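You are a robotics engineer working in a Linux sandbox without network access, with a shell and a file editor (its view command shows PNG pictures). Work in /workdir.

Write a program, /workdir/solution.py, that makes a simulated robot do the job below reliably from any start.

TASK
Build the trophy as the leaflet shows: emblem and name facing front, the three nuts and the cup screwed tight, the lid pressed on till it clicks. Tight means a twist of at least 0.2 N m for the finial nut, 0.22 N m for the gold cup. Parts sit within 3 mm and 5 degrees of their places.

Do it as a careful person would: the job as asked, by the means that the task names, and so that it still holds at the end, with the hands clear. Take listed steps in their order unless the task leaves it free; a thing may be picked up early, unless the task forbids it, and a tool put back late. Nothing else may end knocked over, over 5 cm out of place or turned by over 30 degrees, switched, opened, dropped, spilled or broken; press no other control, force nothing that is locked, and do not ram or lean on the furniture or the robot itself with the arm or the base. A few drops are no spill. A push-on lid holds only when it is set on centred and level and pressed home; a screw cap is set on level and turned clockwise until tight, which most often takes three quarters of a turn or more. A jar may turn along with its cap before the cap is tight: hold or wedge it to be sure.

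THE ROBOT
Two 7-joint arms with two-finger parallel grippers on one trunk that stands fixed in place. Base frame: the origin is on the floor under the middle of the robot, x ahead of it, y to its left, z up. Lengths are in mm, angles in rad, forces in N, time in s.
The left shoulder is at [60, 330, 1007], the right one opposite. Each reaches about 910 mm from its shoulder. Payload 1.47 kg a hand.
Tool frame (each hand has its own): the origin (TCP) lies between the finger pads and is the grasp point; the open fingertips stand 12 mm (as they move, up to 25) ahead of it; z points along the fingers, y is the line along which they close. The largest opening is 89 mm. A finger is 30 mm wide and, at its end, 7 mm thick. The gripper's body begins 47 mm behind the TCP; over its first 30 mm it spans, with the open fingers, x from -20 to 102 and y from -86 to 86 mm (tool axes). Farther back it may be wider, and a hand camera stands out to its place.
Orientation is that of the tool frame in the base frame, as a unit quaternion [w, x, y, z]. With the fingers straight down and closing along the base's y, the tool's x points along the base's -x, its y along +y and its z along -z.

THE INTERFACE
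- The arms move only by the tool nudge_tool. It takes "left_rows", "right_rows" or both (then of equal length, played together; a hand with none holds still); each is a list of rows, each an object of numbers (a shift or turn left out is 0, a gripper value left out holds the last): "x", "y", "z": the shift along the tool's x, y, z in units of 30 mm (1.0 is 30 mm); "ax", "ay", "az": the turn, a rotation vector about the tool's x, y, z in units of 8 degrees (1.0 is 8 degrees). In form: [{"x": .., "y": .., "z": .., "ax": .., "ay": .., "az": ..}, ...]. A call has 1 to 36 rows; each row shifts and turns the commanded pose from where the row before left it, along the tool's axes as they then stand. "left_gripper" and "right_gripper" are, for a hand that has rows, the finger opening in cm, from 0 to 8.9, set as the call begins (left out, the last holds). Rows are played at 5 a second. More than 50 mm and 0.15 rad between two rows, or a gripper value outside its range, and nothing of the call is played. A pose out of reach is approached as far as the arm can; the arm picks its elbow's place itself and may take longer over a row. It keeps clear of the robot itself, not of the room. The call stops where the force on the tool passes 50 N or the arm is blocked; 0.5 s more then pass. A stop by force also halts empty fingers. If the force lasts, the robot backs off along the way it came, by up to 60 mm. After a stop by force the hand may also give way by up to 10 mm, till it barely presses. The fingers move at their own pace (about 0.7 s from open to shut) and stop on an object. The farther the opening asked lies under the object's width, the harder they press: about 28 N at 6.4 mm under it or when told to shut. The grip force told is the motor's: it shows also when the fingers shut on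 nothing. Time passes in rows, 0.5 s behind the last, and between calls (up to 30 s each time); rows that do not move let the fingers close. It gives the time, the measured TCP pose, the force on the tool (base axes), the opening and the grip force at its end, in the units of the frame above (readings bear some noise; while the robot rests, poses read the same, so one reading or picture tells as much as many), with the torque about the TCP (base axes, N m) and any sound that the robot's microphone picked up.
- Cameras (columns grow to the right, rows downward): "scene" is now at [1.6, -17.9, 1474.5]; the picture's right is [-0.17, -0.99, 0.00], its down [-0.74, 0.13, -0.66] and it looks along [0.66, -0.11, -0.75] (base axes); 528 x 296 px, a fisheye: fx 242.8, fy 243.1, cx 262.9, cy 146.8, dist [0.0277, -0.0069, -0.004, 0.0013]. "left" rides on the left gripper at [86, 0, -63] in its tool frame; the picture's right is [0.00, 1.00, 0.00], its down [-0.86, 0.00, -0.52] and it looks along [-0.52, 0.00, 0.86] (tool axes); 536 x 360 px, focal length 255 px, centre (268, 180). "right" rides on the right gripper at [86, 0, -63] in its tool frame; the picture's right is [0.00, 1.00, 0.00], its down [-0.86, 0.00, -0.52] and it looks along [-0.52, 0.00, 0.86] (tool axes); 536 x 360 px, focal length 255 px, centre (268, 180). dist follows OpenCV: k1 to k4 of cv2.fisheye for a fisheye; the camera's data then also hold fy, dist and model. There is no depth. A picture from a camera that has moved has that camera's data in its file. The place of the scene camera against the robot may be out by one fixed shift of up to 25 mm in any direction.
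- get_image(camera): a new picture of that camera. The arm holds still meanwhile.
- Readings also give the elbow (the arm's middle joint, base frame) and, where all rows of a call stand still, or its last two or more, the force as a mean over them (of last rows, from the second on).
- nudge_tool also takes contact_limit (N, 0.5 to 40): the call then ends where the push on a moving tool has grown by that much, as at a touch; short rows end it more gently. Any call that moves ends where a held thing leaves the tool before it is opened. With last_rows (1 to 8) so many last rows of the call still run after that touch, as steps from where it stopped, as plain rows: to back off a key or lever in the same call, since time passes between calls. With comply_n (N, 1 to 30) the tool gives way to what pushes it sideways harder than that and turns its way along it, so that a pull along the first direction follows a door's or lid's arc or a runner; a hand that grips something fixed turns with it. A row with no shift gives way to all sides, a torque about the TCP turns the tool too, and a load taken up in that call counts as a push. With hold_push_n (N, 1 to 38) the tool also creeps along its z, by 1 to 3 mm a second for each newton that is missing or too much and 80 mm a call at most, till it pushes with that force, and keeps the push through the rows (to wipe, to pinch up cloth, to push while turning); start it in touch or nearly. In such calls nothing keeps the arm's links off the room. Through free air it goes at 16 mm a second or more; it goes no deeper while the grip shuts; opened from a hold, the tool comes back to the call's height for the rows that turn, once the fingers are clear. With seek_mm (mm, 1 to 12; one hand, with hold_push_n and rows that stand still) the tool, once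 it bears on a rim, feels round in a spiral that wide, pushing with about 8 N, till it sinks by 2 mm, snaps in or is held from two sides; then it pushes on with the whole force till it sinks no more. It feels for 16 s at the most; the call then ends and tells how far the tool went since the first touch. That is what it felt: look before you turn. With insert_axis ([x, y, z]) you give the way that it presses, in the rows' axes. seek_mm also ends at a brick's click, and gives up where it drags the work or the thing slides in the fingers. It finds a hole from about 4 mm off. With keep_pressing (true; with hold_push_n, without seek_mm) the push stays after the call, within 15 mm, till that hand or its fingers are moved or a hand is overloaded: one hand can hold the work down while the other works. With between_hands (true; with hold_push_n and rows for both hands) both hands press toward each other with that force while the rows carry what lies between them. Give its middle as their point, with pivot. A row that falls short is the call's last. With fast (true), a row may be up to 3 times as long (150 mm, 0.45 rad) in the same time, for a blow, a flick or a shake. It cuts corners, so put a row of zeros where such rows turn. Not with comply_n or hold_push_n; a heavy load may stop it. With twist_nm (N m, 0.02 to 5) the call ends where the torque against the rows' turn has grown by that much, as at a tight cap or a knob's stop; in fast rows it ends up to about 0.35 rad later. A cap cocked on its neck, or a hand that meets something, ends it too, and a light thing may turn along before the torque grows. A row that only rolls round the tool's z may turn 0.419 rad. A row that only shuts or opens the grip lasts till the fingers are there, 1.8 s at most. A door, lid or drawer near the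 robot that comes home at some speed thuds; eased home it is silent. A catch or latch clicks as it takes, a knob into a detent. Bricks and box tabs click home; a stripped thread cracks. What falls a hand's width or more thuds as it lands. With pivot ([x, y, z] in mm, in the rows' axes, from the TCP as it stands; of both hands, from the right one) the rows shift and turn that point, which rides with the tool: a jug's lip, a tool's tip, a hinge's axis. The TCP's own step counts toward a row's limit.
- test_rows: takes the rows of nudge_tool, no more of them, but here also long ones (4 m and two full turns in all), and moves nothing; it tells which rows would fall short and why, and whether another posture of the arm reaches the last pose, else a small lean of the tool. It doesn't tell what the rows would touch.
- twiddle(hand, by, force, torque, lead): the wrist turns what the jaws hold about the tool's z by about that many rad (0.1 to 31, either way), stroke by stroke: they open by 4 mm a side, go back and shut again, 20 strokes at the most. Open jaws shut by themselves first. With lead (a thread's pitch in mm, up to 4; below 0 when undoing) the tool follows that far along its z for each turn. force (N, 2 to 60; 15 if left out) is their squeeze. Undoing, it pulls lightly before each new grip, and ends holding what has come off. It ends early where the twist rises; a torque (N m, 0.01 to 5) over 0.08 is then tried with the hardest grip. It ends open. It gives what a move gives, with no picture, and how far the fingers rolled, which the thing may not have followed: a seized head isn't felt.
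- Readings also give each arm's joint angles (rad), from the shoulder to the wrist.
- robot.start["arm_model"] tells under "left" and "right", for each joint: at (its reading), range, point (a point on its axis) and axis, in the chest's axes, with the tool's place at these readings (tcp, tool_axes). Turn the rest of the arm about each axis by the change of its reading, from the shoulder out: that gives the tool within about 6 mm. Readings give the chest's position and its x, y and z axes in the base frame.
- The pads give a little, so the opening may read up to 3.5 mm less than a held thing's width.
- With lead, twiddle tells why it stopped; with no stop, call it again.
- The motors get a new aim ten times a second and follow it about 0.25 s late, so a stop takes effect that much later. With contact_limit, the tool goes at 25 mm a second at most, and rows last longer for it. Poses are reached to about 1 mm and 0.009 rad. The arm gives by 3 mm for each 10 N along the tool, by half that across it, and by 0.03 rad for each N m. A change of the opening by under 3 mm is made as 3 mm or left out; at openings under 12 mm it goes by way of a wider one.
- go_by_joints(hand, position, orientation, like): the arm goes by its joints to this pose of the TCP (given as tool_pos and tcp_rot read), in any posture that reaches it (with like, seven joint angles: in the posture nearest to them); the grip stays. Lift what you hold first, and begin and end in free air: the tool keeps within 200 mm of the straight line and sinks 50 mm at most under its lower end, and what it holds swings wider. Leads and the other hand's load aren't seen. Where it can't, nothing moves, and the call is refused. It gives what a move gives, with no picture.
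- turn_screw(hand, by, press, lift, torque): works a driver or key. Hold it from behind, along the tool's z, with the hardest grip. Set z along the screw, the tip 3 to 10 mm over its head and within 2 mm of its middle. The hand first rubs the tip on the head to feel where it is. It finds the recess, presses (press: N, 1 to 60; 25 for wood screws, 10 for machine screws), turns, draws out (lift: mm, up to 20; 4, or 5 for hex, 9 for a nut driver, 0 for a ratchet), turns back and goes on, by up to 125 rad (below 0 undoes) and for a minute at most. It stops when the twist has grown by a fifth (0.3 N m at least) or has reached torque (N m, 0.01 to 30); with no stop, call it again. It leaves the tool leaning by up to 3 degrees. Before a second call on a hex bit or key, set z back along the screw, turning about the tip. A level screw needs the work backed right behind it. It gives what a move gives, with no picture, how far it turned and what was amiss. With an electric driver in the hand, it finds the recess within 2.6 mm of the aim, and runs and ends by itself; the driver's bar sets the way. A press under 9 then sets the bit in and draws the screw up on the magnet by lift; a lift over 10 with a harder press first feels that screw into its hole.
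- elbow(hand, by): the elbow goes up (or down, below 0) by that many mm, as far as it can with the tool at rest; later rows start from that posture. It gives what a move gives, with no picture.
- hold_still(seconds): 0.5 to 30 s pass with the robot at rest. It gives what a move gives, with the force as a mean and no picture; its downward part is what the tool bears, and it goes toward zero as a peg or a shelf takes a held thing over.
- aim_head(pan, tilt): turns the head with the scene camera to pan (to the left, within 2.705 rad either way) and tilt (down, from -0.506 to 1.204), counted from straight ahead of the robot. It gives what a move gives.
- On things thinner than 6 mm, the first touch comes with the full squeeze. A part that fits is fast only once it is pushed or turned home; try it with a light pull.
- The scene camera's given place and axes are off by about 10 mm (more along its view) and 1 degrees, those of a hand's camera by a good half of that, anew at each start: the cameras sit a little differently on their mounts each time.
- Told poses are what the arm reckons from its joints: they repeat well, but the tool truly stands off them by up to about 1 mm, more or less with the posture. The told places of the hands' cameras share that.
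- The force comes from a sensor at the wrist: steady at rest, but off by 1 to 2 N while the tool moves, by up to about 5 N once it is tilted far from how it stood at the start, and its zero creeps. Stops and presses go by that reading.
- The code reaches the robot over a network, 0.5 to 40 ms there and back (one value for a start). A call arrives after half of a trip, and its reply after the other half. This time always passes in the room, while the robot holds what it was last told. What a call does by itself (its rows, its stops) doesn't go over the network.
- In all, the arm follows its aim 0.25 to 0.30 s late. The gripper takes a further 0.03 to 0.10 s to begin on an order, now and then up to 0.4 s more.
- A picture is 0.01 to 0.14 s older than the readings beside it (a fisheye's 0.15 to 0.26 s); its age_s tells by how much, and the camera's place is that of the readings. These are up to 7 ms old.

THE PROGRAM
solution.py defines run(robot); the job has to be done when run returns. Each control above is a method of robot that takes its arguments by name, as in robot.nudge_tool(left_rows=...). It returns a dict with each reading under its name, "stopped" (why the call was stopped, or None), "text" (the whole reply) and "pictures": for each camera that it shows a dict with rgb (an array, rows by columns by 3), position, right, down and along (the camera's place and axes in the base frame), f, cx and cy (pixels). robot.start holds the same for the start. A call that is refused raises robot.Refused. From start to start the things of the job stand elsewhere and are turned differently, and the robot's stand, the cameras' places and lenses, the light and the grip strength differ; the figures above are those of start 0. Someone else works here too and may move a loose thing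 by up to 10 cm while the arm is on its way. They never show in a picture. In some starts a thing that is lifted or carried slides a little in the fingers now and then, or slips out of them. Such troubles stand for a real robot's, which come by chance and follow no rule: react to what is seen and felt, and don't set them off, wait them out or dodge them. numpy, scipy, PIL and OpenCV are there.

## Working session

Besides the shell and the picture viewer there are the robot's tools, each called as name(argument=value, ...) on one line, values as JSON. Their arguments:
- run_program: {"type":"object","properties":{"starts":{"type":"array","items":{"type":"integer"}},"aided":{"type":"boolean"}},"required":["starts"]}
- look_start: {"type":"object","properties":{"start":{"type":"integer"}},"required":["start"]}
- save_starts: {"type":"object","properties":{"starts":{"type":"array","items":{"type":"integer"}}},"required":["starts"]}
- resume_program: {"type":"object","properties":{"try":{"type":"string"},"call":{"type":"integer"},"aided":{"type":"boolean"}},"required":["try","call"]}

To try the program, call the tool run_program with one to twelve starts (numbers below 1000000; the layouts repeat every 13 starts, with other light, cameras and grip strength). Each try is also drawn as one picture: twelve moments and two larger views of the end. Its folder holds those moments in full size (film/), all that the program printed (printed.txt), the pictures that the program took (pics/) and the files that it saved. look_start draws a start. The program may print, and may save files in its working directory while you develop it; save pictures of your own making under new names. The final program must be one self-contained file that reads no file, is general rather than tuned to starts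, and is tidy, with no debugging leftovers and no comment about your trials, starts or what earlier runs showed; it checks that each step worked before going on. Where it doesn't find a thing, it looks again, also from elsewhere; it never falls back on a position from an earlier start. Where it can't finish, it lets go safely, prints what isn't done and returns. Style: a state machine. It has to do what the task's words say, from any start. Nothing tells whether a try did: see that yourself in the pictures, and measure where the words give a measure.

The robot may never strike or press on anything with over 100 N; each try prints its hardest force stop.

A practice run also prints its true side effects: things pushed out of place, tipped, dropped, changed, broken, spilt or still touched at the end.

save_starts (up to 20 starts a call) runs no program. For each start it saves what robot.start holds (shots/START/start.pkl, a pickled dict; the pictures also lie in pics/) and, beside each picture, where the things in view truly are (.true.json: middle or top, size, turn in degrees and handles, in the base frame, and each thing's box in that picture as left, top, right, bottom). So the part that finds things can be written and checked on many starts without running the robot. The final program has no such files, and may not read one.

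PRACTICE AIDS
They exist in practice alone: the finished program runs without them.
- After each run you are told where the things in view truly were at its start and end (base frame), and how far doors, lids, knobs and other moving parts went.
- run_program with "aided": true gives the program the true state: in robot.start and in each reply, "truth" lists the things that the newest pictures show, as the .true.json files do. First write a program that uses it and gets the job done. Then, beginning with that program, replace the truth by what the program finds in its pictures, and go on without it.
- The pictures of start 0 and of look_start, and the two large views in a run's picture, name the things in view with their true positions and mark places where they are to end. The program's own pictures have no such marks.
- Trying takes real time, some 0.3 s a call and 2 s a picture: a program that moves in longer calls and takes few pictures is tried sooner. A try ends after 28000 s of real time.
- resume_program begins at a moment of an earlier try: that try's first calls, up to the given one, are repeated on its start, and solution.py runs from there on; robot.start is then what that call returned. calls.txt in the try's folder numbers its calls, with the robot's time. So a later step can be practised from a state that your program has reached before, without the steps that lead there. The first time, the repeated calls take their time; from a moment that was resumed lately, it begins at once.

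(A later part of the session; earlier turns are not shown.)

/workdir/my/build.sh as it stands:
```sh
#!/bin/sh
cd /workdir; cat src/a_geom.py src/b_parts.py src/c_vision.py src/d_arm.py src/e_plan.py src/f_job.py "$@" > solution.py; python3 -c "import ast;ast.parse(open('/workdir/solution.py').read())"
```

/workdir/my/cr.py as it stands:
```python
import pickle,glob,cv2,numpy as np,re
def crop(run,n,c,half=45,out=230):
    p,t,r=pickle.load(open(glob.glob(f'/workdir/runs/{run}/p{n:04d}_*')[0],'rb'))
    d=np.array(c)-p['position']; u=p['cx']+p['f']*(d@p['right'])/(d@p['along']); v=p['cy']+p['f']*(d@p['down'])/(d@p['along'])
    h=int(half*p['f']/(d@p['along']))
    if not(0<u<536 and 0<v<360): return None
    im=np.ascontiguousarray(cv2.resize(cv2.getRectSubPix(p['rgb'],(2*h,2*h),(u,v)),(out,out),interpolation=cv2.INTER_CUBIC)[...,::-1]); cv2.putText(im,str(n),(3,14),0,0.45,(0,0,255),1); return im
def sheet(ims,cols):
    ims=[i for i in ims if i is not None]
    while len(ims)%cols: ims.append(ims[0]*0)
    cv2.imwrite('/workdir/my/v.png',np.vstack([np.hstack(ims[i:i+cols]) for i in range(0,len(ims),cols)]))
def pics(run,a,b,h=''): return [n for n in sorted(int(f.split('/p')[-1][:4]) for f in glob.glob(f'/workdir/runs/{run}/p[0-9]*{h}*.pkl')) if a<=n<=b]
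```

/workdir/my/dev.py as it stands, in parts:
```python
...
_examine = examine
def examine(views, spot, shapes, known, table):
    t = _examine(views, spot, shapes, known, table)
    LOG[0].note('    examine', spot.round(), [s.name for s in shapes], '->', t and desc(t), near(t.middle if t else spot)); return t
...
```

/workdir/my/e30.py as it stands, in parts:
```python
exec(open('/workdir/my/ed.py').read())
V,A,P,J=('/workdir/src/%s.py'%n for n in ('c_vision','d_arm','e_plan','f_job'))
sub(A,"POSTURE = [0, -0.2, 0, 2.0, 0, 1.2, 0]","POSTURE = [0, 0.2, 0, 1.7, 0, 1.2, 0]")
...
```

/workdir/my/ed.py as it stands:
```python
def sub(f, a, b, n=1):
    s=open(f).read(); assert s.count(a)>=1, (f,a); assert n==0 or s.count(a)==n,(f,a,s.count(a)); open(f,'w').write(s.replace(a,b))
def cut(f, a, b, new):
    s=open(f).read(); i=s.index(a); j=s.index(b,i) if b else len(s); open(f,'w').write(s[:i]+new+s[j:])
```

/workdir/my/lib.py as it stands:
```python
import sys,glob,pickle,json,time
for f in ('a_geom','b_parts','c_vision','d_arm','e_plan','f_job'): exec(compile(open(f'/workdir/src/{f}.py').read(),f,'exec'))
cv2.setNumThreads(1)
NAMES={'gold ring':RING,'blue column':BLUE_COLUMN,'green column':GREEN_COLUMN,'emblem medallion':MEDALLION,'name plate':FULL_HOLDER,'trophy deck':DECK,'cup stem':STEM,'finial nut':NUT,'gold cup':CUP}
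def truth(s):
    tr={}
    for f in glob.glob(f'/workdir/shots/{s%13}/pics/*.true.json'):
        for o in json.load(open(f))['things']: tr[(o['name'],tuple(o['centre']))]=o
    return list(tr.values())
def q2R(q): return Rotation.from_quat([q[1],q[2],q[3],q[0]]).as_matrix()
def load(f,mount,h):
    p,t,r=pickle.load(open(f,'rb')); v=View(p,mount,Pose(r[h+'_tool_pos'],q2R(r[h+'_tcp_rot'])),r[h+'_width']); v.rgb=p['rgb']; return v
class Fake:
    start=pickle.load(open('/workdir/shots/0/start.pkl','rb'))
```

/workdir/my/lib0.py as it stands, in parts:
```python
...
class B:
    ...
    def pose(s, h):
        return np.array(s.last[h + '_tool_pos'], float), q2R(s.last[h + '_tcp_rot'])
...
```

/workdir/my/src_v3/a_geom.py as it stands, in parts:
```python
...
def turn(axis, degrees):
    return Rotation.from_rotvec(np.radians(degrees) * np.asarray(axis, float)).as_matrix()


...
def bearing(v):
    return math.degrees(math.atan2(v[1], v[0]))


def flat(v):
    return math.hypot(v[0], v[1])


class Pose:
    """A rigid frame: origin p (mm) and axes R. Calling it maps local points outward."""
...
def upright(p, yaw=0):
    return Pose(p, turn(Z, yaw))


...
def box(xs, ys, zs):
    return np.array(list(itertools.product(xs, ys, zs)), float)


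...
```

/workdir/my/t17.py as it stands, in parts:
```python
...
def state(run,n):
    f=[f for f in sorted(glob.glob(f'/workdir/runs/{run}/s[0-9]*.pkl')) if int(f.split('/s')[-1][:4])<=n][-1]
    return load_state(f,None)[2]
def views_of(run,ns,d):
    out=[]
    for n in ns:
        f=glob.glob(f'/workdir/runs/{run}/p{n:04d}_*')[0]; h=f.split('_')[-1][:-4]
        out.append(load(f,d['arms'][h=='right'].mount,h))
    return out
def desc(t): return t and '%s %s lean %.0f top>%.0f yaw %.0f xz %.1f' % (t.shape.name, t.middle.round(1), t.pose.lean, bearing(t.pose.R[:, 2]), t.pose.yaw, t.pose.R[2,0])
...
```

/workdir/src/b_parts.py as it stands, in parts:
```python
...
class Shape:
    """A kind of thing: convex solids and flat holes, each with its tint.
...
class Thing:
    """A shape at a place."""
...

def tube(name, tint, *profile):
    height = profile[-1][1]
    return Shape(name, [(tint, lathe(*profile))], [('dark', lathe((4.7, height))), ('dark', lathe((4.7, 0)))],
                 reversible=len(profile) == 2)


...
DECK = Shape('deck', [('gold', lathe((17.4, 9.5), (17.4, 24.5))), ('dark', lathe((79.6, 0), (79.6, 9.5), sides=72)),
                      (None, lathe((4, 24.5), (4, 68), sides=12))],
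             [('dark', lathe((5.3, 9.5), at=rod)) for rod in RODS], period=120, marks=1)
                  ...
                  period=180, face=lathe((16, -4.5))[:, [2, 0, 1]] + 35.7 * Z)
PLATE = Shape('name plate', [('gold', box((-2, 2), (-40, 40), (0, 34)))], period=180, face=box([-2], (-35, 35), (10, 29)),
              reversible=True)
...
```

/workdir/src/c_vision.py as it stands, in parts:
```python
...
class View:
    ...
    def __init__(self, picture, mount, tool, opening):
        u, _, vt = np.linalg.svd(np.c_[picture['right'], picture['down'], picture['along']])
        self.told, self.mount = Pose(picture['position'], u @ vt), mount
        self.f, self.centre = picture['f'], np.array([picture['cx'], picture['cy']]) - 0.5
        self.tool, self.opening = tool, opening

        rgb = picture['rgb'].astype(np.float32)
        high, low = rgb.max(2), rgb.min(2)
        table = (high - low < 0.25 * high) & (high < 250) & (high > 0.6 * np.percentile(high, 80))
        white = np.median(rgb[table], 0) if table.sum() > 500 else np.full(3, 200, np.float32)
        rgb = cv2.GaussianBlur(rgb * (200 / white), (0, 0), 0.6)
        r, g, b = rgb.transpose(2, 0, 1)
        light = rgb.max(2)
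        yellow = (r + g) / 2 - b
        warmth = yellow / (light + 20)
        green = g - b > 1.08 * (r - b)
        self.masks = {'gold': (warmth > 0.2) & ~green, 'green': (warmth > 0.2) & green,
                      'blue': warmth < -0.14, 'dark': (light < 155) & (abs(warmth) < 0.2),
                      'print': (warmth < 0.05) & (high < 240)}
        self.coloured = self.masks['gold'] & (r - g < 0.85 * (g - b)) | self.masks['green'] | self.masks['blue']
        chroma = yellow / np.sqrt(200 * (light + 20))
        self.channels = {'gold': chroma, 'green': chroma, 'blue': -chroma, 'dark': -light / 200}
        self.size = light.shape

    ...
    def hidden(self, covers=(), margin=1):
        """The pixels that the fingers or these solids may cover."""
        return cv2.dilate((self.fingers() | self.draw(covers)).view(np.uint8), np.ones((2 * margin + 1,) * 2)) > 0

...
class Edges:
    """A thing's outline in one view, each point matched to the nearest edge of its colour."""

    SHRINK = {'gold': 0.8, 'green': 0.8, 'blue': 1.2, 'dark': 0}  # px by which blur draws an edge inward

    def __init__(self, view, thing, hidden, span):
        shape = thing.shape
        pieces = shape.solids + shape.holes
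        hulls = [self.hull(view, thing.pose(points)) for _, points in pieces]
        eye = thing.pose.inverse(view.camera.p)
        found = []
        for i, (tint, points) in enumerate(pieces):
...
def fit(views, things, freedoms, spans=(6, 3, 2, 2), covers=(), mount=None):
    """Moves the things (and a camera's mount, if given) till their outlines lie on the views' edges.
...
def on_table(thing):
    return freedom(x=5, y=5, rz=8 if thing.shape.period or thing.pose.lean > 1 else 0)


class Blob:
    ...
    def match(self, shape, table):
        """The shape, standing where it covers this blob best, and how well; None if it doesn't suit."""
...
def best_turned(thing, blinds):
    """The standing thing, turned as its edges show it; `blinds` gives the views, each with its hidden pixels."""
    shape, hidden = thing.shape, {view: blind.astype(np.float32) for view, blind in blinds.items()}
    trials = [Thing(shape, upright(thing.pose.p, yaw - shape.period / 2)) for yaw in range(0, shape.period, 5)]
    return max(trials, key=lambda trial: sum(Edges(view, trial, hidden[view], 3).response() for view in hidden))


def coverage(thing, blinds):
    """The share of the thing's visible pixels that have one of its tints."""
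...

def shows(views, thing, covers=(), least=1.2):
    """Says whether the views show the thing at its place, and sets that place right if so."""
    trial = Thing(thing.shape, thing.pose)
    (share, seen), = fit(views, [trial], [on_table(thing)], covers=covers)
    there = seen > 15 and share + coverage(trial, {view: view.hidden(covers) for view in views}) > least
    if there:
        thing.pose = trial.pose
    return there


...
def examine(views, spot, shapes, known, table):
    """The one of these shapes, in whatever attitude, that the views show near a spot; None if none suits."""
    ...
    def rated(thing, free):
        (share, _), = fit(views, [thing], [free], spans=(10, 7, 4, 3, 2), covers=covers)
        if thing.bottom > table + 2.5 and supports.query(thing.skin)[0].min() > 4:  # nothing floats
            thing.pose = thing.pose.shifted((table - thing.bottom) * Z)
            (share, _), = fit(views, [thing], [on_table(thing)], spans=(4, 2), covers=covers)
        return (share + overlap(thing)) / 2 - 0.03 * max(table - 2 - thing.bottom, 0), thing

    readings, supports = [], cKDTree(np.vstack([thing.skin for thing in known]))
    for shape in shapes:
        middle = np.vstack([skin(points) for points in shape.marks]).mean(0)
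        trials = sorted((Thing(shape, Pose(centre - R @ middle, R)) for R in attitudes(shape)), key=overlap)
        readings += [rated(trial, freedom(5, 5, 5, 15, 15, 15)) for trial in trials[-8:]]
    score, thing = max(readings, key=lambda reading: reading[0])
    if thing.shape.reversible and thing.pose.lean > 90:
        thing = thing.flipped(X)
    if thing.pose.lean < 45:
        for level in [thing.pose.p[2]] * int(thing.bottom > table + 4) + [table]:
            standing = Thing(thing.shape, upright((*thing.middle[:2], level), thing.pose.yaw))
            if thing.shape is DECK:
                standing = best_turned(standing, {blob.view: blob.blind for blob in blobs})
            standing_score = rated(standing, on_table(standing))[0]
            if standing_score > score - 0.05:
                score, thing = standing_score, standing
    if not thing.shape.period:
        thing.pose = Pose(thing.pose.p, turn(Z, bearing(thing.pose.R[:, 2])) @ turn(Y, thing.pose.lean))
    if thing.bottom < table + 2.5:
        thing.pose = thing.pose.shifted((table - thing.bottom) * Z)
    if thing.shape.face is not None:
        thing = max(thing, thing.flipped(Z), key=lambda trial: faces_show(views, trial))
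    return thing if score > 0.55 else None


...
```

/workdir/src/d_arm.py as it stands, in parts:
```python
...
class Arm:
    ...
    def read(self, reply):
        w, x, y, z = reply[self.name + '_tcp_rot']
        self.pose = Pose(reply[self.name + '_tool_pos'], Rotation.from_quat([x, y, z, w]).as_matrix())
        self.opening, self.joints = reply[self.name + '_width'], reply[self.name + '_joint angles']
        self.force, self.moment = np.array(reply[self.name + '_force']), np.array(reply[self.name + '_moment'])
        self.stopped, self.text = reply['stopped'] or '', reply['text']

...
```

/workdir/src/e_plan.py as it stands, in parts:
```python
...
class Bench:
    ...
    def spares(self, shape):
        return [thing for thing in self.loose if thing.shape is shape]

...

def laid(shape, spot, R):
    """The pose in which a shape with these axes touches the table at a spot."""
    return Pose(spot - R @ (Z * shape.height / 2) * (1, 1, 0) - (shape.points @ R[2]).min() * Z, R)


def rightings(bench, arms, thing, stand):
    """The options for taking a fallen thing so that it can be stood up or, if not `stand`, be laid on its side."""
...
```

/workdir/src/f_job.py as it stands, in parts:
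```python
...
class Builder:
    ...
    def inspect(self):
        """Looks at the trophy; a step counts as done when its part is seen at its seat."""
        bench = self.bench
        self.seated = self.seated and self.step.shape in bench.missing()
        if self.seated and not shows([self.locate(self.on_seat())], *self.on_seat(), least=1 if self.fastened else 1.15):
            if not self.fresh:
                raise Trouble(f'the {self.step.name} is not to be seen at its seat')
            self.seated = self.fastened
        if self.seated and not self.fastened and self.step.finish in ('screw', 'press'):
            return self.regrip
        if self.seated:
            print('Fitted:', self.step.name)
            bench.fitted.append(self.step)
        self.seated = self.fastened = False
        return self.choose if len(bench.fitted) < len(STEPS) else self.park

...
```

run_program(starts=[1,2,5], aided=true)

```text
start 1: the program ran to its end; ended at 520 s after 300 calls; force stops 0; side effects: none; picture: runs/028_start1/film.png
truly, at the start (base frame, mm): gold ring middle [595.0, 76.0, 746.0], turned -82.0 degrees; gold ring middle [696.0, 102.0, 746.0], turned -84.0 degrees; blue column middle [620.0, 10.0, 775.0], turned -75.0 degrees; gold ring middle [589.0, 183.0, 746.0], turned -119.0 degrees; gold ring middle [746.0, 229.0, 746.0], turned -105.0 degrees; blue column middle [754.0, 152.0, 775.0], turned -66.0 degrees; gold ring middle [659.0, 322.0, 746.0], turned -79.0 degrees; gold ring middle [686.0, 212.0, 746.0], turned -99.0 degrees; green column middle [773.0, 288.0, 775.0], turned -99.0 degrees; emblem medallion middle [746.0, 370.0, 768.0], turned -83.0 degrees; name plate middle [631.0, 416.0, 763.0], turned -71.0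 degrees; trophy deck middle [743.0, -234.0, 774.0], turned -100.0 degrees; cup stem middle [607.0, -342.0, 753.0], turned -104.0 degrees; green collar middle [587.0, -443.0, 745.0], turned -92.0 degrees; finial nut middle [613.0, -156.0, 753.0], turned -103.0 degrees; finial nut middle [605.0, -222.0, 753.0], turned -85.0 degrees
truly, at the end (base frame, mm): gold ring middle [595.0, 76.0, 746.0], turned -82.0 degrees; gold ring middle [696.0, 102.0, 746.0], turned -84.0 degrees; blue column middle [620.0, 10.0, 775.0], turned -75.0 degrees; gold ring middle [589.0, 183.0, 746.0], turned -119.0 degrees; gold ring middle [746.0, 229.0, 746.0], turned -105.0 degrees; blue column middle [754.0, 152.0, 775.0], turned -66.0 degrees; gold ring middle [659.0, 322.0, 746.0], turned -79.0 degrees; gold ring middle [686.0, 212.0, 746.0], turned -99.0 degrees; green column middle [705.0, 316.0, 775.0], turned -60.0 degrees; emblem medallion middle [696.0, 500.0, 768.0], turned 9.0 degrees; name plate middle [635.0, 245.0, 757.0], turned -16.0 degrees; trophy deck middle [742.0, -258.0, 774.0], turned -111.0 degrees; cup stem middle [607.0, -342.0, 753.0], turned -104.0 degrees; green collar middle [587.0, -443.0, 745.0], turned -92.0 degrees; finial nut middle [605.0, -222.0, 753.0], turned -85.0 degrees; finial nut middle [585.0, -292.0, 753.0], turned -89.0 degrees

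start 2: the program ran to its end; ended at 470 s after 269 calls; force stops 0; side effects: none; picture: runs/028_start2/film.png
truly, at the start (base frame, mm): gold ring middle [607.0, 58.0, 746.0], turned -99.0 degrees; gold ring middle [632.0, 125.0, 746.0], turned -81.0 degrees; blue column middle [750.0, 144.0, 775.0], turned -92.0 degrees; gold ring middle [695.0, 102.0, 746.0], turned -113.0 degrees; gold ring middle [638.0, 198.0, 746.0], turned -92.0 degrees; blue column middle [756.0, 192.0, 775.0], turned -90.0 degrees; gold ring middle [582.0, 211.0, 746.0], turned -93.0 degrees; gold ring middle [617.0, 285.0, 746.0], turned -78.0 degrees; green column middle [758.0, 262.0, 775.0], turned -78.0 degrees; emblem medallion middle [721.0, 357.0, 768.0], turned -88.0 degrees; name plate middle [655.0, 387.0, 763.0], turned -99.0 degrees; trophy deck middle [763.0, -230.0, 774.0], turned -101.0 degrees; cup stem middle [624.0, -361.0, 753.0], turned -79.0 degrees; green collar middle [648.0, -439.0, 745.0], turned -123.0 degrees; finial nut middle [627.0, -166.0, 753.0], turned -117.0 degrees; finial nut middle [592.0, -228.0, 753.0], turned -124.0 degrees
truly, at the end (base frame, mm): gold ring middle [607.0, 58.0, 746.0], turned -99.0 degrees; gold ring middle [632.0, 125.0, 746.0], turned -81.0 degrees; blue column middle [750.0, 144.0, 775.0], turned -92.0 degrees; gold ring middle [695.0, 102.0, 746.0], turned -113.0 degrees; gold ring middle [638.0, 198.0, 746.0], turned -92.0 degrees; blue column middle [756.0, 192.0, 775.0], turned -91.0 degrees; gold ring middle [582.0, 211.0, 746.0], turned -93.0 degrees; gold ring middle [617.0, 285.0, 746.0], turned -78.0 degrees; green column middle [731.0, 228.0, 775.0], turned 65.0 degrees; emblem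 medallion middle [711.0, 299.0, 768.0], turned -80.0 degrees; name plate middle [697.0, 475.0, 757.0], turned -147.0 degrees; trophy deck middle [721.0, -279.0, 774.0], turned -109.0 degrees; cup stem middle [624.0, -361.0, 753.0], turned -79.0 degrees; green collar middle [648.0, -439.0, 745.0], turned -123.0 degrees; finial nut middle [627.0, -166.0, 753.0], turned -117.0 degrees; finial nut middle [592.0, -228.0, 753.0], turned -124.0 degrees

start 5: the program ran to its end; ended at 500 s after 288 calls; force stops 0; side effects: none; picture: runs/028_start5/film.png
truly, at the start (base frame, mm): gold ring middle [603.0, 39.0, 746.0], turned -82.0 degrees; gold ring middle [629.0, 107.0, 746.0], turned -109.0 degrees; blue column middle [734.0, 136.0, 775.0], turned -103.0 degrees; gold ring middle [604.0, 183.0, 746.0], turned -89.0 degrees; gold ring middle [672.0, 173.0, 746.0], turned -83.0 degrees; blue column middle [745.0, 195.0, 775.0], turned -102.0 degrees; gold ring middle [616.0, 294.0, 746.0], turned -82.0 degrees; gold ring middle [614.0, 239.0, 746.0], turned -91.0 degrees; green column middle [739.0, 284.0, 775.0], turned -100.0 degrees; emblem medallion middle [698.0, 376.0, 768.0], turned -84.0 degrees; name plate middle [609.0, 385.0, 763.0], turned -110.0 degrees; trophy deck middle [782.0, -225.0, 774.0], turned -83.0 degrees; cup stem middle [628.0, -327.0, 753.0], turned -106.0 degrees; green collar middle [607.0, -445.0, 745.0], turned -96.0 degrees; finial nut middle [598.0, -131.0, 753.0], turned -113.0 degrees; finial nut middle [652.0, -179.0, 753.0], turned -93.0 degrees
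truly, at the end (base frame, mm): gold ring middle [603.0, 39.0, 746.0], turned -82.0 degrees; gold ring middle [629.0, 107.0, 746.0], turned -109.0 degrees; blue column middle [734.0, 136.0, 775.0], turned -103.0 degrees; gold ring middle [604.0, 183.0, 746.0], turned -89.0 degrees; gold ring middle [672.0, 173.0, 746.0], turned -83.0 degrees; blue column middle [745.0, 195.0, 775.0], turned -102.0 degrees; gold ring middle [616.0, 294.0, 746.0], turned -82.0 degrees; gold ring middle [614.0, 239.0, 746.0], turned -91.0 degrees; green column middle [739.0, 284.0, 775.0], turned -100.0 degrees; emblem medallion middle [698.0, 376.0, 768.0], turned -84.0 degrees; name plate middle [684.0, 530.0, 742.0], turned 4.0 degrees; trophy deck middle [782.0, -225.0, 774.0], turned -83.0 degrees; cup stem middle [628.0, -327.0, 753.0], turned -106.0 degrees; green collar middle [607.0, -445.0, 745.0], turned -96.0 degrees; finial nut middle [643.0, -271.0, 753.0], turned -64.0 degrees; gold cup middle [890.0, -413.0, 773.0], turned -108.0 degrees
Setback: the name plate is not where it was
Setback: the name plate is not where it was
Setback: the name plate is not where it was
Setback: the name plate is not where it was
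```

```bash
cd /workdir && cat > my/sum.sh <<'E'
#!/bin/sh
# brief log of runs
for d in "$@"; do echo "--- $d"; grep -E '^(==|!!|####|END|    examine|   stock|[0-9]+ go)' runs/$d/log.txt | grep -v -E '^== (inspect|choose|set_down|ready|take_stock|recover)|^[12] go' | sed -E "s/ +/ /g; s/\. / /g; s/\.\]/]/g; s/lean 0 top>0 //; s/\('[a-z ]+', /(/; s/\.0([,\)]|\])/\1/g" | cut -c1-200; done
E
chmod +x my/sum.sh; my/sum.sh 028_start1 028_start2 028_start5; grep 'shows name' runs/028_start5/log.txt | cut -c1-200
```

```text
--- 028_start1
 stock 740 20 fallen [] missing []
#### DROP medallion
== fetch [0] left medallion [745.7 371.5 768.4] yaw 8 | w 42.0 az 8 tilt 24 -> [696 495] az 20 tilt 24 lean 0 hold [-18.9 0 50.8] 
 examine [609 496 751] ['medallion'] -> medallion [606.9 491.3 748.9] lean 99 top>-162 yaw -167 [([607, 490, 749], -73, 100)]
 stock 740 20 fallen ['medallion [606.9 491.3 748.9] lean 99 top>-162 yaw -167'] missing []
== fetch [0] left medallion [606.9 491.3 748.9] lean 99 top>-162 yaw -167 | w 22.0 az 18 tilt -21 -> [708 470] az -65 tilt -20 lean 100 hold [-6 -0 22] 
 examine [696 495 749] ['medallion'] -> medallion [696.1 494.6 749.5] lean 97 top>115 yaw 107 [([696, 494, 749], -155, 100)]
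== fetch [0] left medallion [696.1 494.6 749.5] lean 97 top>115 yaw 107 | w 42.0 az -65 tilt 57 -> [695 500] az 100 tilt -30 lean 10 hold [-10 0 18.7] 
 examine [697 495 770] ['medallion'] -> medallion [695.3 500.3 768.4] yaw 99 [([696, 500, 768], 9, 0)]
#### DROP deck
== fetch [0] right deck [ 743.3 -232.8 774 ] yaw -10 | w 33.5 az 15 tilt 0 -> [ 741 -270] az 5 tilt 0 lean 0 hold [ 0 0 37] 
 examine [ 742 -259 752] ['deck'] -> deck [ 742.4 -257.8 774 ] yaw -21 [([742, -258, 774], -111, 0)]
 stock 740 20 fallen [] missing []
#### DROP name plate
== fetch [0] left name plate [631 417.5 763 ] yaw 19 | w 4.2 az -71 tilt 0 -> [621 255] az -10 tilt 0 lean 0 hold [ 0 0 40.6] 
177 go l posit=[590, 520, 1120] > [589.6, 519.9, 1120.1] F [-0.3, 0.1, -0.4] Mz 0.01 w 88.8 t 316.3 
192 go r posit=[590, -520, 1120] > [589.7, -520.3, 1120.2] F [0.4, 0.1, 0.3] Mz 0.01 w 88.4 t 339.5 
 examine [926 195 754] ['name plate'] -> None 
 examine [651 244 759] ['name plate'] -> name plate [635.7 245.6 757 ] yaw 74 [([635, 245, 757], -16, 0)]
 stock 740 20 fallen [] missing []
#### DROP lid
== fetch [0] right lid [ 682.4 -382 758.5] yaw 0 | w 14.6 az 0 tilt 0 -> [ 681 -465] az -20 tilt 0 lean 0 hold [ 0 0 43.5] 
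 examine [ 685 -451 750] ['lid'] -> lid [ 697.4 -444.5 758.5] yaw 0 
 stock 740 20 fallen [] missing []
#### DROP green column
== fetch [0] left green column [773.2 289.5 774.9] yaw 0 | w 26.0 az -45 tilt 16 -> [726 300] az 0 tilt 16 lean 0 hold [-17.6 0 70.2] 
 examine [708 316 752] ['green column'] -> green column [705.1 317.4 774.9] yaw 0 [([705, 316, 775], -60, 0)]
 stock 740 20 fallen [] missing []
END real 580 cpu 57
--- 028_start2
 stock 740 20 fallen [] missing []
#### DROP green column
== fetch [0] left green column [757.6 262.3 774.9] yaw 0 | w 26.0 az -150 tilt 0 -> [711 255] az 0 tilt 0 lean 0 hold [ 0 0 68.9] 
 examine [730 230 752] ['green column'] -> green column [731 228.6 774.9] yaw 0 [([731, 228, 775], 65, 0)]
 stock 740 20 fallen [] missing []
#### DROP name plate
== fetch [0] left name plate [655.2 387.9 763 ] yaw -9 | w 4.2 az 81 tilt 0 -> [696 495] az 30 tilt 0 lean 0 hold [ 0 0 40.6] 
 examine [714 490 752] ['name plate'] -> name plate [696.4 475.1 757 ] yaw -57 [([697, 475, 757], -147, 0)]
 stock 740 20 fallen [] missing []
#### DROP deck
== fetch [0] right deck [ 763.2 -229.5 774 ] yaw -11 | w 33.5 az 15 tilt 8 -> [ 726 -270] az 6 tilt 8 lean 0 hold [-4.3 0 38.7] 
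 examine [ 721 -281 752] ['deck'] -> deck [ 720.7 -278.4 774 ] yaw -19 [([721, -279, 774], -109, 0)]
 stock 740 20 fallen [] missing []
#### DROP medallion
== fetch [0] left medallion [720.9 358.2 768.3] yaw 3 | w 42.0 az 3 tilt 16 -> [711 300] az -20 tilt 16 lean 0 hold [-12.6 0 51.7] 
177 go l posit=[590, 520, 1120] > [590.1, 520.5, 1119.9] F [0, 0, 0] Mz 0.0 w 88.7 t 315.2 
192 go r posit=[590, -520, 1120] > [590.9, -519.3, 1119.4] F [-0.2, -0.5, 0.3] Mz 0.01 w 88.7 t 337.0 
 examine [697 268 752] ['medallion'] -> medallion [685.2 262.3 759 ] lean 73 top>-148 yaw -58 [([685, 262, 759], -148, 73)]
 stock 740 20 fallen ['medallion [685.2 262.3 759 ] lean 73 top>-148 yaw -58'] missing []
== fetch [0] left medallion [685.2 262.3 759 ] lean 73 top>-148 yaw -58 | w 9.0 az -148 tilt -23 -> [711 300] az -80 tilt 50 lean 0 hold [-0 -0 17.8] 
 examine [712 300 769] ['medallion'] -> medallion [711.3 299.8 768.4] yaw 10 [([711, 299, 768], -80, 0)]
#### DROP lid
== fetch [0] right lid [ 751 -409 758.5] yaw 0 | w 14.6 az 0 tilt 0 -> [ 711 -510] az -20 tilt 0 lean 0 hold [ 0 0 43.5] 
 examine [ 561 -417 749] ['lid'] -> lid [ 575.1 -411.8 758.5] yaw 0 
 stock 740 20 fallen [] missing []
END real 535 cpu 52
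--- 028_start5
 stock 740 20 fallen [] missing []
#### DROP lid
== fetch [0] right lid [ 704.8 -424.5 758.5] yaw 0 | w 14.6 az -15 tilt 0 -> [ 711 -420] az 0 tilt 0 lean 0 hold [ 0 0 43.5] 
 examine [ 706 -408 752] ['lid'] -> lid [ 709.2 -421.1 758.5] yaw 0 
 stock 740 20 fallen [] missing []
#### DROP name plate
== fetch [0] left name plate [610 385.5 763 ] yaw -21 | w 4.2 az -111 tilt 0 -> [681 495] az 10 tilt 0 lean 0 hold [ 0 0 40.6] 
 examine [849 396 754] ['name plate'] -> None 
 examine [657 520 744] ['name plate'] -> name plate [684.1 529.7 744.4] lean 82 top>-86 yaw -87 [([684, 530, 742], 4, 90)]
 stock 740 20 fallen ['name plate [684.1 529.7 744.4] lean 98 top>94 yaw -87'] missing []
== fetch [0] left name plate [684.1 529.7 744.4] lean 98 top>94 yaw -87 | w 80.0 az 94 tilt -28 -> [681 495] az -60 tilt 70 lean 0 hold [15 -0 14.2] 
!! TROUBLE the name plate is not where it was
 examine [836 188 761] ['name plate'] -> None 
 examine [716 515 743] ['name plate'] -> name plate [684.8 530.1 743.3] lean 86 top>-86 yaw -88 [([684, 530, 742], 4, 90)]
 stock 740 20 fallen ['name plate [684.8 530.1 743.3] lean 94 top>94 yaw -88'] missing []
== fetch [0] left name plate [684.8 530.1 743.3] lean 94 top>94 yaw -88 | w 80.0 az 94 tilt -24 -> [681 495] az -60 tilt 70 lean 0 hold [15 -0 14.2] 
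!! TROUBLE the name plate is not where it was
180 go l posit=[590, 520, 1120] > [591.1, 519.3, 1119.4] F [-0.2, 0.6, -0.1] Mz 0.0 w 88.8 t 322.3 
 examine [656 520 744] ['name plate'] -> name plate [684.3 529.6 744.9] lean 81 top>-86 yaw -89 [([684, 530, 742], 4, 90)]
 stock 740 20 fallen ['name plate [684.3 529.6 744.9] lean 99 top>94 yaw -89'] missing []
== fetch [0] left name plate [684.3 529.6 744.9] lean 99 top>94 yaw -89 | w 80.0 az 94 tilt -29 -> [681 495] az -60 tilt 70 lean 0 hold [15 0 14.2] 
!! TROUBLE the name plate is not where it was
234 go r posit=[590, -520, 1120] > [589.3, -520.7, 1120.8] F [-0.2, 0.5, 0.5] Mz -0.01 w 88.8 t 412.0 
 examine [655 520 744] ['name plate'] -> name plate [684.1 529.5 745 ] lean 80 top>-86 yaw -88 [([684, 530, 742], 4, 90)]
 stock 740 20 fallen ['name plate [684.1 529.5 745 ] lean 100 top>94 yaw -88'] missing []
== fetch [0] left name plate [684.1 529.5 745 ] lean 100 top>94 yaw -88 | w 80.0 az 94 tilt -30 -> [681 495] az -60 tilt 70 lean 0 hold [15 0 14.2] 
!! TROUBLE the name plate is not where it was
 examine [657 520 744] ['name plate'] -> name plate [684.1 529.7 744.6] lean 82 top>-86 yaw -88 [([684, 530, 742], 4, 90)]
 stock 740 20 fallen ['name plate [684.1 529.7 744.6] lean 98 top>94 yaw -88'] missing []
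!! NOT RIGHTED ['name plate [684.1 529.7 744.6] lean 98 top>94 yaw -88']
END real 542 cpu 58
    shows name plate in its holder 0.58/156 at [611.3 385.7 760. ] yaw -20.5 lean 0.0 moved [1.3 0.2 0. ] [([609.0, 385.0, 763.0], -110.0, 0)]
    shows name plate 0.45/160 at [683.2 530.5 744.4] yaw -87.3 lean 97.7 moved [-0.9  0.9  0. ] [([684.0, 530.0, 742.0], 4.0, 90)]
    shows name plate 0.51/160 at [683.6 530.2 743.3] yaw -88.0 lean 94.0 moved [-1.3  0.2  0. ] [([684.0, 530.0, 742.0], 4.0, 90)]
    shows name plate 0.46/160 at [682.8 530.9 744.9] yaw -89.2 lean 98.9 moved [-1.6  1.2  0. ] [([684.0, 530.0, 742.0], 4.0, 90)]
    shows name plate 0.46/160 at [682.9 530.7 745. ] yaw -88.3 lean 99.6 moved [-1.2  1.1  0. ] [([684.0, 530.0, 742.0], 4.0, 90)]
```

```bash
cd /workdir && grep -B8 -m1 'examine.*-> name plate' runs/028_start5/log.txt | grep picture; grep -B1 'shows name plate 0' runs/028_start5/log.txt | grep picture | head -1; cat > my/t15.py <<'E'
__name__='x'
exec(open('/workdir/my/t17.py').read()); exec(open('/workdir/my/cr.py').read())
import re
L=open('/workdir/runs/028_start5/log.txt').read().split('\n')
i=[k for k,l in enumerate(L) if re.match('    examine.*-> name plate',l)][0]; j=[k for k,l in enumerate(L) if 'shows name plate 0' in l][0]
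ns=[int(l.split()[0]) for l in L[:i] if ' picture' in l][-3:]+[int(L[j-1].split()[0])]
sheet([crop('028_start5',n,(684,530,742),60,360) for n in ns],4)
for n in pics('028_start1',150,195):
    p,t,r=pickle.load(open(glob.glob(f'/workdir/runs/028_start1/p{n:04d}_*')[0],'rb')); h=glob.glob(f'/workdir/runs/028_start1/p{n:04d}_*')[0].split('_')[-1][:-4]; print(n,h,r[h+'_joint angles'][:4],r[h+'_tool_pos'])
E
python3 my/t15.py
```

```text
116 picture left
119 picture left
122 picture left
125 picture left
150 left [-0.454, 0.71, 0.752, 1.318] [690.1, 300.5, 930.4]
153 right [-0.093, 0.89, 0.314, 1.084] [738.2, -272.7, 853.2]
155 right [-0.335, 0.866, 0.67, 1.306] [740.6, -259.2, 853.4]
157 right [-0.328, 1.07, 0.913, 1.031] [735.8, -247.5, 852.2]
160 left [-0.876, 0.712, 0.902, 1.709] [630.9, 417.1, 841.4]
171 left [-0.756, 0.367, 0.73, 1.761] [719.4, 400.4, 1009.7]
173 left [-0.316, 0.538, 0.778, 1.503] [720.7, 139.5, 1009.8]
175 left [-0.771, 0.716, 1.152, 1.635] [639.3, 229.4, 930.2]
179 left [0.166, 0.389, 0.031, 1.655] [639.9, 260.3, 930.4]
181 left [-0.145, 0.569, 0.253, 1.628] [780.0, 278.8, 929.3]
183 left [-0.19, 0.611, 0.339, 1.335] [689.3, 300.9, 929.0]
186 right [-0.785, 0.382, 0.768, 1.752] [719.8, -400.1, 1009.5]
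188 right [-0.337, 0.546, 0.806, 1.503] [720.7, -141.2, 1010.1]
190 right [-0.777, 0.74, 1.175, 1.623] [639.7, -229.7, 930.0]
194 right [0.164, 0.382, 0.035, 1.665] [638.8, -260.0, 930.3]
```

View /workdir/my/v.png

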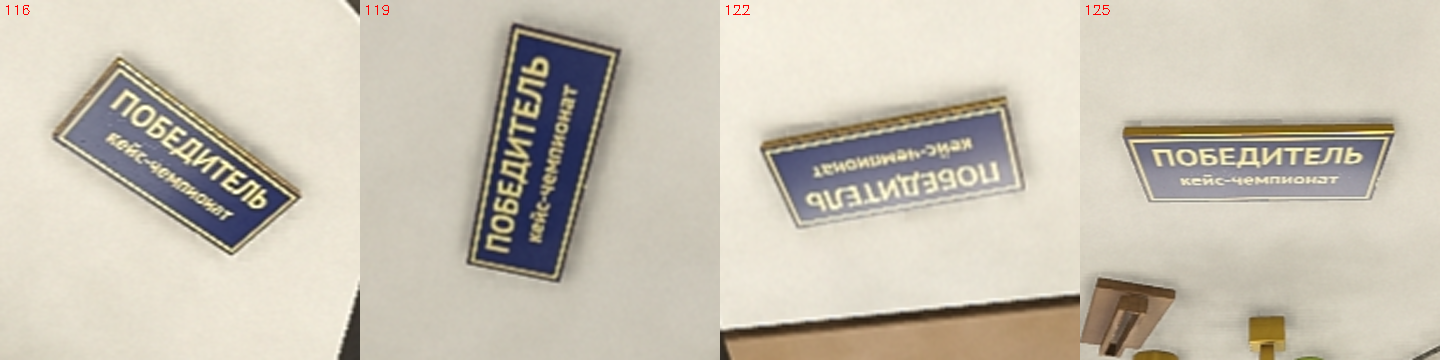

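```bash
cd /workdir && cat > my/e31.py <<'E'
exec(open('/workdir/my/ed.py').read())
B,V,A,P,J=('/workdir/src/%s.py'%n for n in ('b_parts','c_vision','d_arm','e_plan','f_job'))
sub(B,"PLATE = Shape('name plate', [('gold', box(","PLATE = Shape('name plate', [('inked', box(")
sub(V,"""        self.channels = {'gold': chroma, 'green': chroma, 'blue': -chroma, 'dark': -light / 200}
""","""        inked = ndimage.grey_closing(np.max([chroma, -1.5 * chroma, (130 - light) / 150], 0), 5)  # gold with blue print
        self.masks['inked'] = inked > 0.1
        self.channels = {'gold': chroma, 'green': chroma, 'blue': -chroma, 'dark': -light / 200, 'inked': inked}
""")
sub(V,"SHRINK = {'gold': 0.8, 'green': 0.8, 'blue': 1.2, 'dark': 0}","SHRINK = {'gold': 0.8, 'green': 0.8, 'blue': 1.2, 'dark': 0, 'inked': 0.6}")
E
python3 my/e31.py; python3 my/t17.py 028_start5 028_start2 028_start1 027_start0 027_start1 2>&1 | grep -E 'plate' | sed -E 's/ +/ /g' | cut -c1-200
cat > my/t15.py <<'E'
__name__='x'
exec(open('/workdir/my/t17.py').read())
import re
for run in ('028_start5','027_start0','027_start1'):
  L=open(f'/workdir/runs/{run}/log.txt').read().split('\n')
  for j,l in enumerate(L):
    if 'shows name plate 0' in l and 'picture' in L[j-1] and 'nu' in L[j-2] and 'fetch' in ' '.join(L[j-6:j]):
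        n=int(L[j-1].split()[0]); d=state(run,n); t=d['bench'].spares(PLATE)[0]; v=views_of(run,[n],d)
        if t.pose.lean>45: t.pose=laid(PLATE,t.middle*(1,1,0)+740*Z,turn(Z,bearing(t.pose.R[:,2]))@turn(Y,90))
        sc=fit(v,[t],[on_table(t)]); print(run,n,l[20:30],l.split('moved')[1][18:],'now',sc,round(coverage(t,{v[0]:v[0].hidden()}),2),desc(t))
E
python3 my/t15.py | sed -E 's/ +/ /g'
```

```text
028_start5 122 name plate [684.1 529.7 744.4] lean 82 top>-86 yaw -87 [('name | now name plate [684.4 529.8 744.2] lean 85 top>-86 yaw -98 xz -1.0
028_start5 167 name plate [684.8 530.1 743.3] lean 86 top>-86 yaw -88 [('name | now name plate [684.5 530. 743.8] lean 85 top>-86 yaw -82 xz -1.0
028_start5 208 name plate [684.3 529.6 744.9] lean 81 top>-86 yaw -89 [('name | now name plate [684.5 529.8 744.2] lean 84 top>-86 yaw -94 xz -1.0
028_start5 249 name plate [684.1 529.5 745. ] lean 80 top>-86 yaw -88 [('name | now name plate [684.3 529.7 744.2] lean 84 top>-86 yaw -93 xz -1.0
028_start5 288 name plate [684.1 529.7 744.6] lean 82 top>-86 yaw -88 [('name | now name plate [684.4 529.8 744.2] lean 84 top>-86 yaw -93 xz -1.0
028_start2 113 name plate [696.4 475.1 757. ] lean 0 top>0 yaw -57 [('name pl | now name plate [696.4 475.2 757. ] lean 0 top>0 yaw -56 xz 0.0
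028_start1 211 name plate [635.7 245.6 757. ] lean 0 top>0 yaw 74 [('name pla | now name plate [635.8 245.8 757. ] lean 0 top>0 yaw 74 xz 0.0
027_start0 507 name plate [680.4 526.6 742.4] lean 89 top>-76 yaw -77 [('name | now name plate [680.3 526.6 742.3] lean 89 top>-76 yaw 110 xz 1.0
027_start0 553 name plate [680.9 497.9 757. ] lean 0 top>0 yaw 119 [('name pl | now name plate [681. 497.8 757. ] lean 0 top>0 yaw 119 xz 0.0
027_start1 70 name plate [631.8 416.2 765.9] lean 0 top>0 yaw 18 [('name pla | now name plate [631.3 416.4 764.6] lean 0 top>0 yaw 18 xz 0.0
027_start1 89 name plate [695.2 493.9 757. ] lean 0 top>0 yaw 41 [('name pla | now name plate [695.2 494. 757. ] lean 0 top>0 yaw 40 xz 0.0
027_start1 138 name plate [695. 494.8 757. ] lean 0 top>0 yaw 41 [('name pla | now name plate [695.1 494.9 757. ] lean 0 top>0 yaw 40 xz 0.0
028_start5 125 0.45/160 [([684.0, 530.0, 742.0], 4.0, 90)] now [(0.5375, 160)] 0.79 name plate [684.4 529.9 742. ] lean 90 top>94 yaw 94 xz -1.0
028_start5 170 0.51/160 [([684.0, 530.0, 742.0], 4.0, 90)] now [(0.59375, 160)] 0.82 name plate [684.5 529.9 742. ] lean 90 top>94 yaw 94 xz -1.0
028_start5 211 0.46/160 [([684.0, 530.0, 742.0], 4.0, 90)] now [(0.525, 160)] 0.76 name plate [684.2 530. 742. ] lean 90 top>94 yaw 94 xz -1.0
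028_start5 252 0.46/160 [([684.0, 530.0, 742.0], 4.0, 90)] now [(0.50625, 160)] 0.73 name plate [684.2 529.8 742. ] lean 90 top>94 yaw 94 xz -1.0
027_start0 465 0.67/138 [([665.0, 365.0, 763.0], -94.0, 0)] now [(0.6159420289855072, 138)] 1.0 name plate [664. 366.5 763. ] lean 0 top>0 yaw -3 xz 0.0
027_start0 536 0.99/160 [([681.0, 526.0, 742.0], -166.0, 90)] now [(1.0, 160)] 0.6 name plate [680.6 526.4 742. ] lean 90 top>-76 yaw -76 xz -1.0
027_start1 30 0.51/134 [([631.0, 416.0, 763.0], -71.0, 0)] now [(0.3880597014925373, 134)] 0.88 name plate [633.2 417.4 763. ] lean 0 top>0 yaw 18 xz 0.0
027_start1 72 0.61/153 631.0, 416.0, 763.0], -71.0, 0)] now [(0.5163398692810458, 153)] 0.99 name plate [632.8 417. 765.9] lean 0 top>0 yaw 18 xz 0.0
```

```bash
cd /workdir && cat > my/e32.py <<'E'
exec(open('/workdir/my/ed.py').read())
B,V,A,P,J=('/workdir/src/%s.py'%n for n in ('b_parts','c_vision','d_arm','e_plan','f_job'))
LAID='''def laid(shape, spot, R):
    """The pose in which a shape with these axes touches the table at a spot."""
    return Pose(spot - R @ (Z * shape.height / 2) * (1, 1, 0) - (shape.points @ R[2]).min() * Z, R)


'''
sub(P,LAID,''); sub(B,"def tube(name",LAID+"def tube(name")
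cut(V,"    if thing.pose.lean < 45:\n        for level","    if not thing.shape.period:\n        thing.pose = Pose(thing.pose.p, turn(Z, bearing",'''    for pose in plain_rests(thing, table):
        resting = Thing(thing.shape, pose)
        if thing.shape is DECK:
            resting = best_turned(resting, {blob.view: blob.blind for blob in blobs})
        resting_score = rated(resting, on_table(resting))[0]
        if resting_score > score - 0.06:
            score, thing = resting_score, resting
''')
sub(V,"def examine(views",'''def plain_rests(thing, table):
    """The poses near the thing's in which it stands upright or lies flat."""
    shape, pose, (x, y, _) = thing.shape, thing.pose, thing.middle
    if pose.lean < 45:
        return [upright((x, y, level), pose.yaw) for level in [pose.p[2]] * int(thing.bottom > table + 4) + [table]]
    if shape.reversible and pose.lean > 70:
        return [laid(shape, np.array([x, y, table]), turn(Z, bearing(pose.R[:, 2])) @ turn(Y, 90))]
    return []


def examine(views''')
sub(V,"def shows(views, thing, covers=(), least=1.2):","def shows(views, thing, covers=(), least=1.15):")
sub(J,"least=1 if self.fastened else 1.15)","least=1.15 - 0.15 * self.fastened)")
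E
python3 my/e32.py; python3 my/t17.py 028_start5 028_start2 027_start0 2>&1 | grep -E 'plate|column' | sed -E 's/ +/ /g' | cut -c1-200; my/build.sh my/dev.py
```

```text
028_start5 122 name plate [684.1 529.7 744.4] lean 82 top>-86 yaw -87 [('name | now name plate [684.5 530. 742. ] lean 90 top>-86 yaw -86 xz -1.0
028_start5 167 name plate [684.8 530.1 743.3] lean 86 top>-86 yaw -88 [('name | now name plate [684.4 530.1 742. ] lean 90 top>-86 yaw -86 xz -1.0
028_start5 208 name plate [684.3 529.6 744.9] lean 81 top>-86 yaw -89 [('name | now name plate [684.5 530. 742. ] lean 90 top>-86 yaw -86 xz -1.0
028_start5 249 name plate [684.1 529.5 745. ] lean 80 top>-86 yaw -88 [('name | now name plate [684.4 529.9 742. ] lean 90 top>-86 yaw -86 xz -1.0
028_start5 288 name plate [684.1 529.7 744.6] lean 82 top>-86 yaw -88 [('name | now name plate [684.4 530. 742. ] lean 90 top>-86 yaw -86 xz -1.0
028_start2 70 green column [731. 228.6 774.9] lean 0 top>0 yaw 0 [('green c | now green column [731. 228.6 774.9] lean 0 top>0 yaw 0 xz 0.0
028_start2 113 name plate [696.4 475.1 757. ] lean 0 top>0 yaw -57 [('name pl | now name plate [696.4 475.2 757. ] lean 0 top>0 yaw -56 xz 0.0
027_start0 351 blue column [773.7 134.4 753.6] lean 90 top>115 yaw 115 [('blu | now None
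027_start0 402 blue column [726.3 180.6 783.8] lean 0 top>0 yaw 0 [('blue col | now blue column [726.4 180.6 774.9] lean 0 top>0 yaw 0 xz 0.0
027_start0 437 blue column [726.2 180.3 774.9] lean 0 top>0 yaw 0 [('blue col | now blue column [726.2 180.3 774.9] lean 0 top>0 yaw 0 xz 0.0
027_start0 507 name plate [680.4 526.6 742.4] lean 89 top>-76 yaw -77 [('name | now name plate [680.2 526.7 742. ] lean 90 top>-76 yaw 36 xz 1.0
027_start0 553 name plate [680.9 497.9 757. ] lean 0 top>0 yaw 119 [('name pl | now name plate [681. 497.8 757. ] lean 0 top>0 yaw 119 xz 0.0
```

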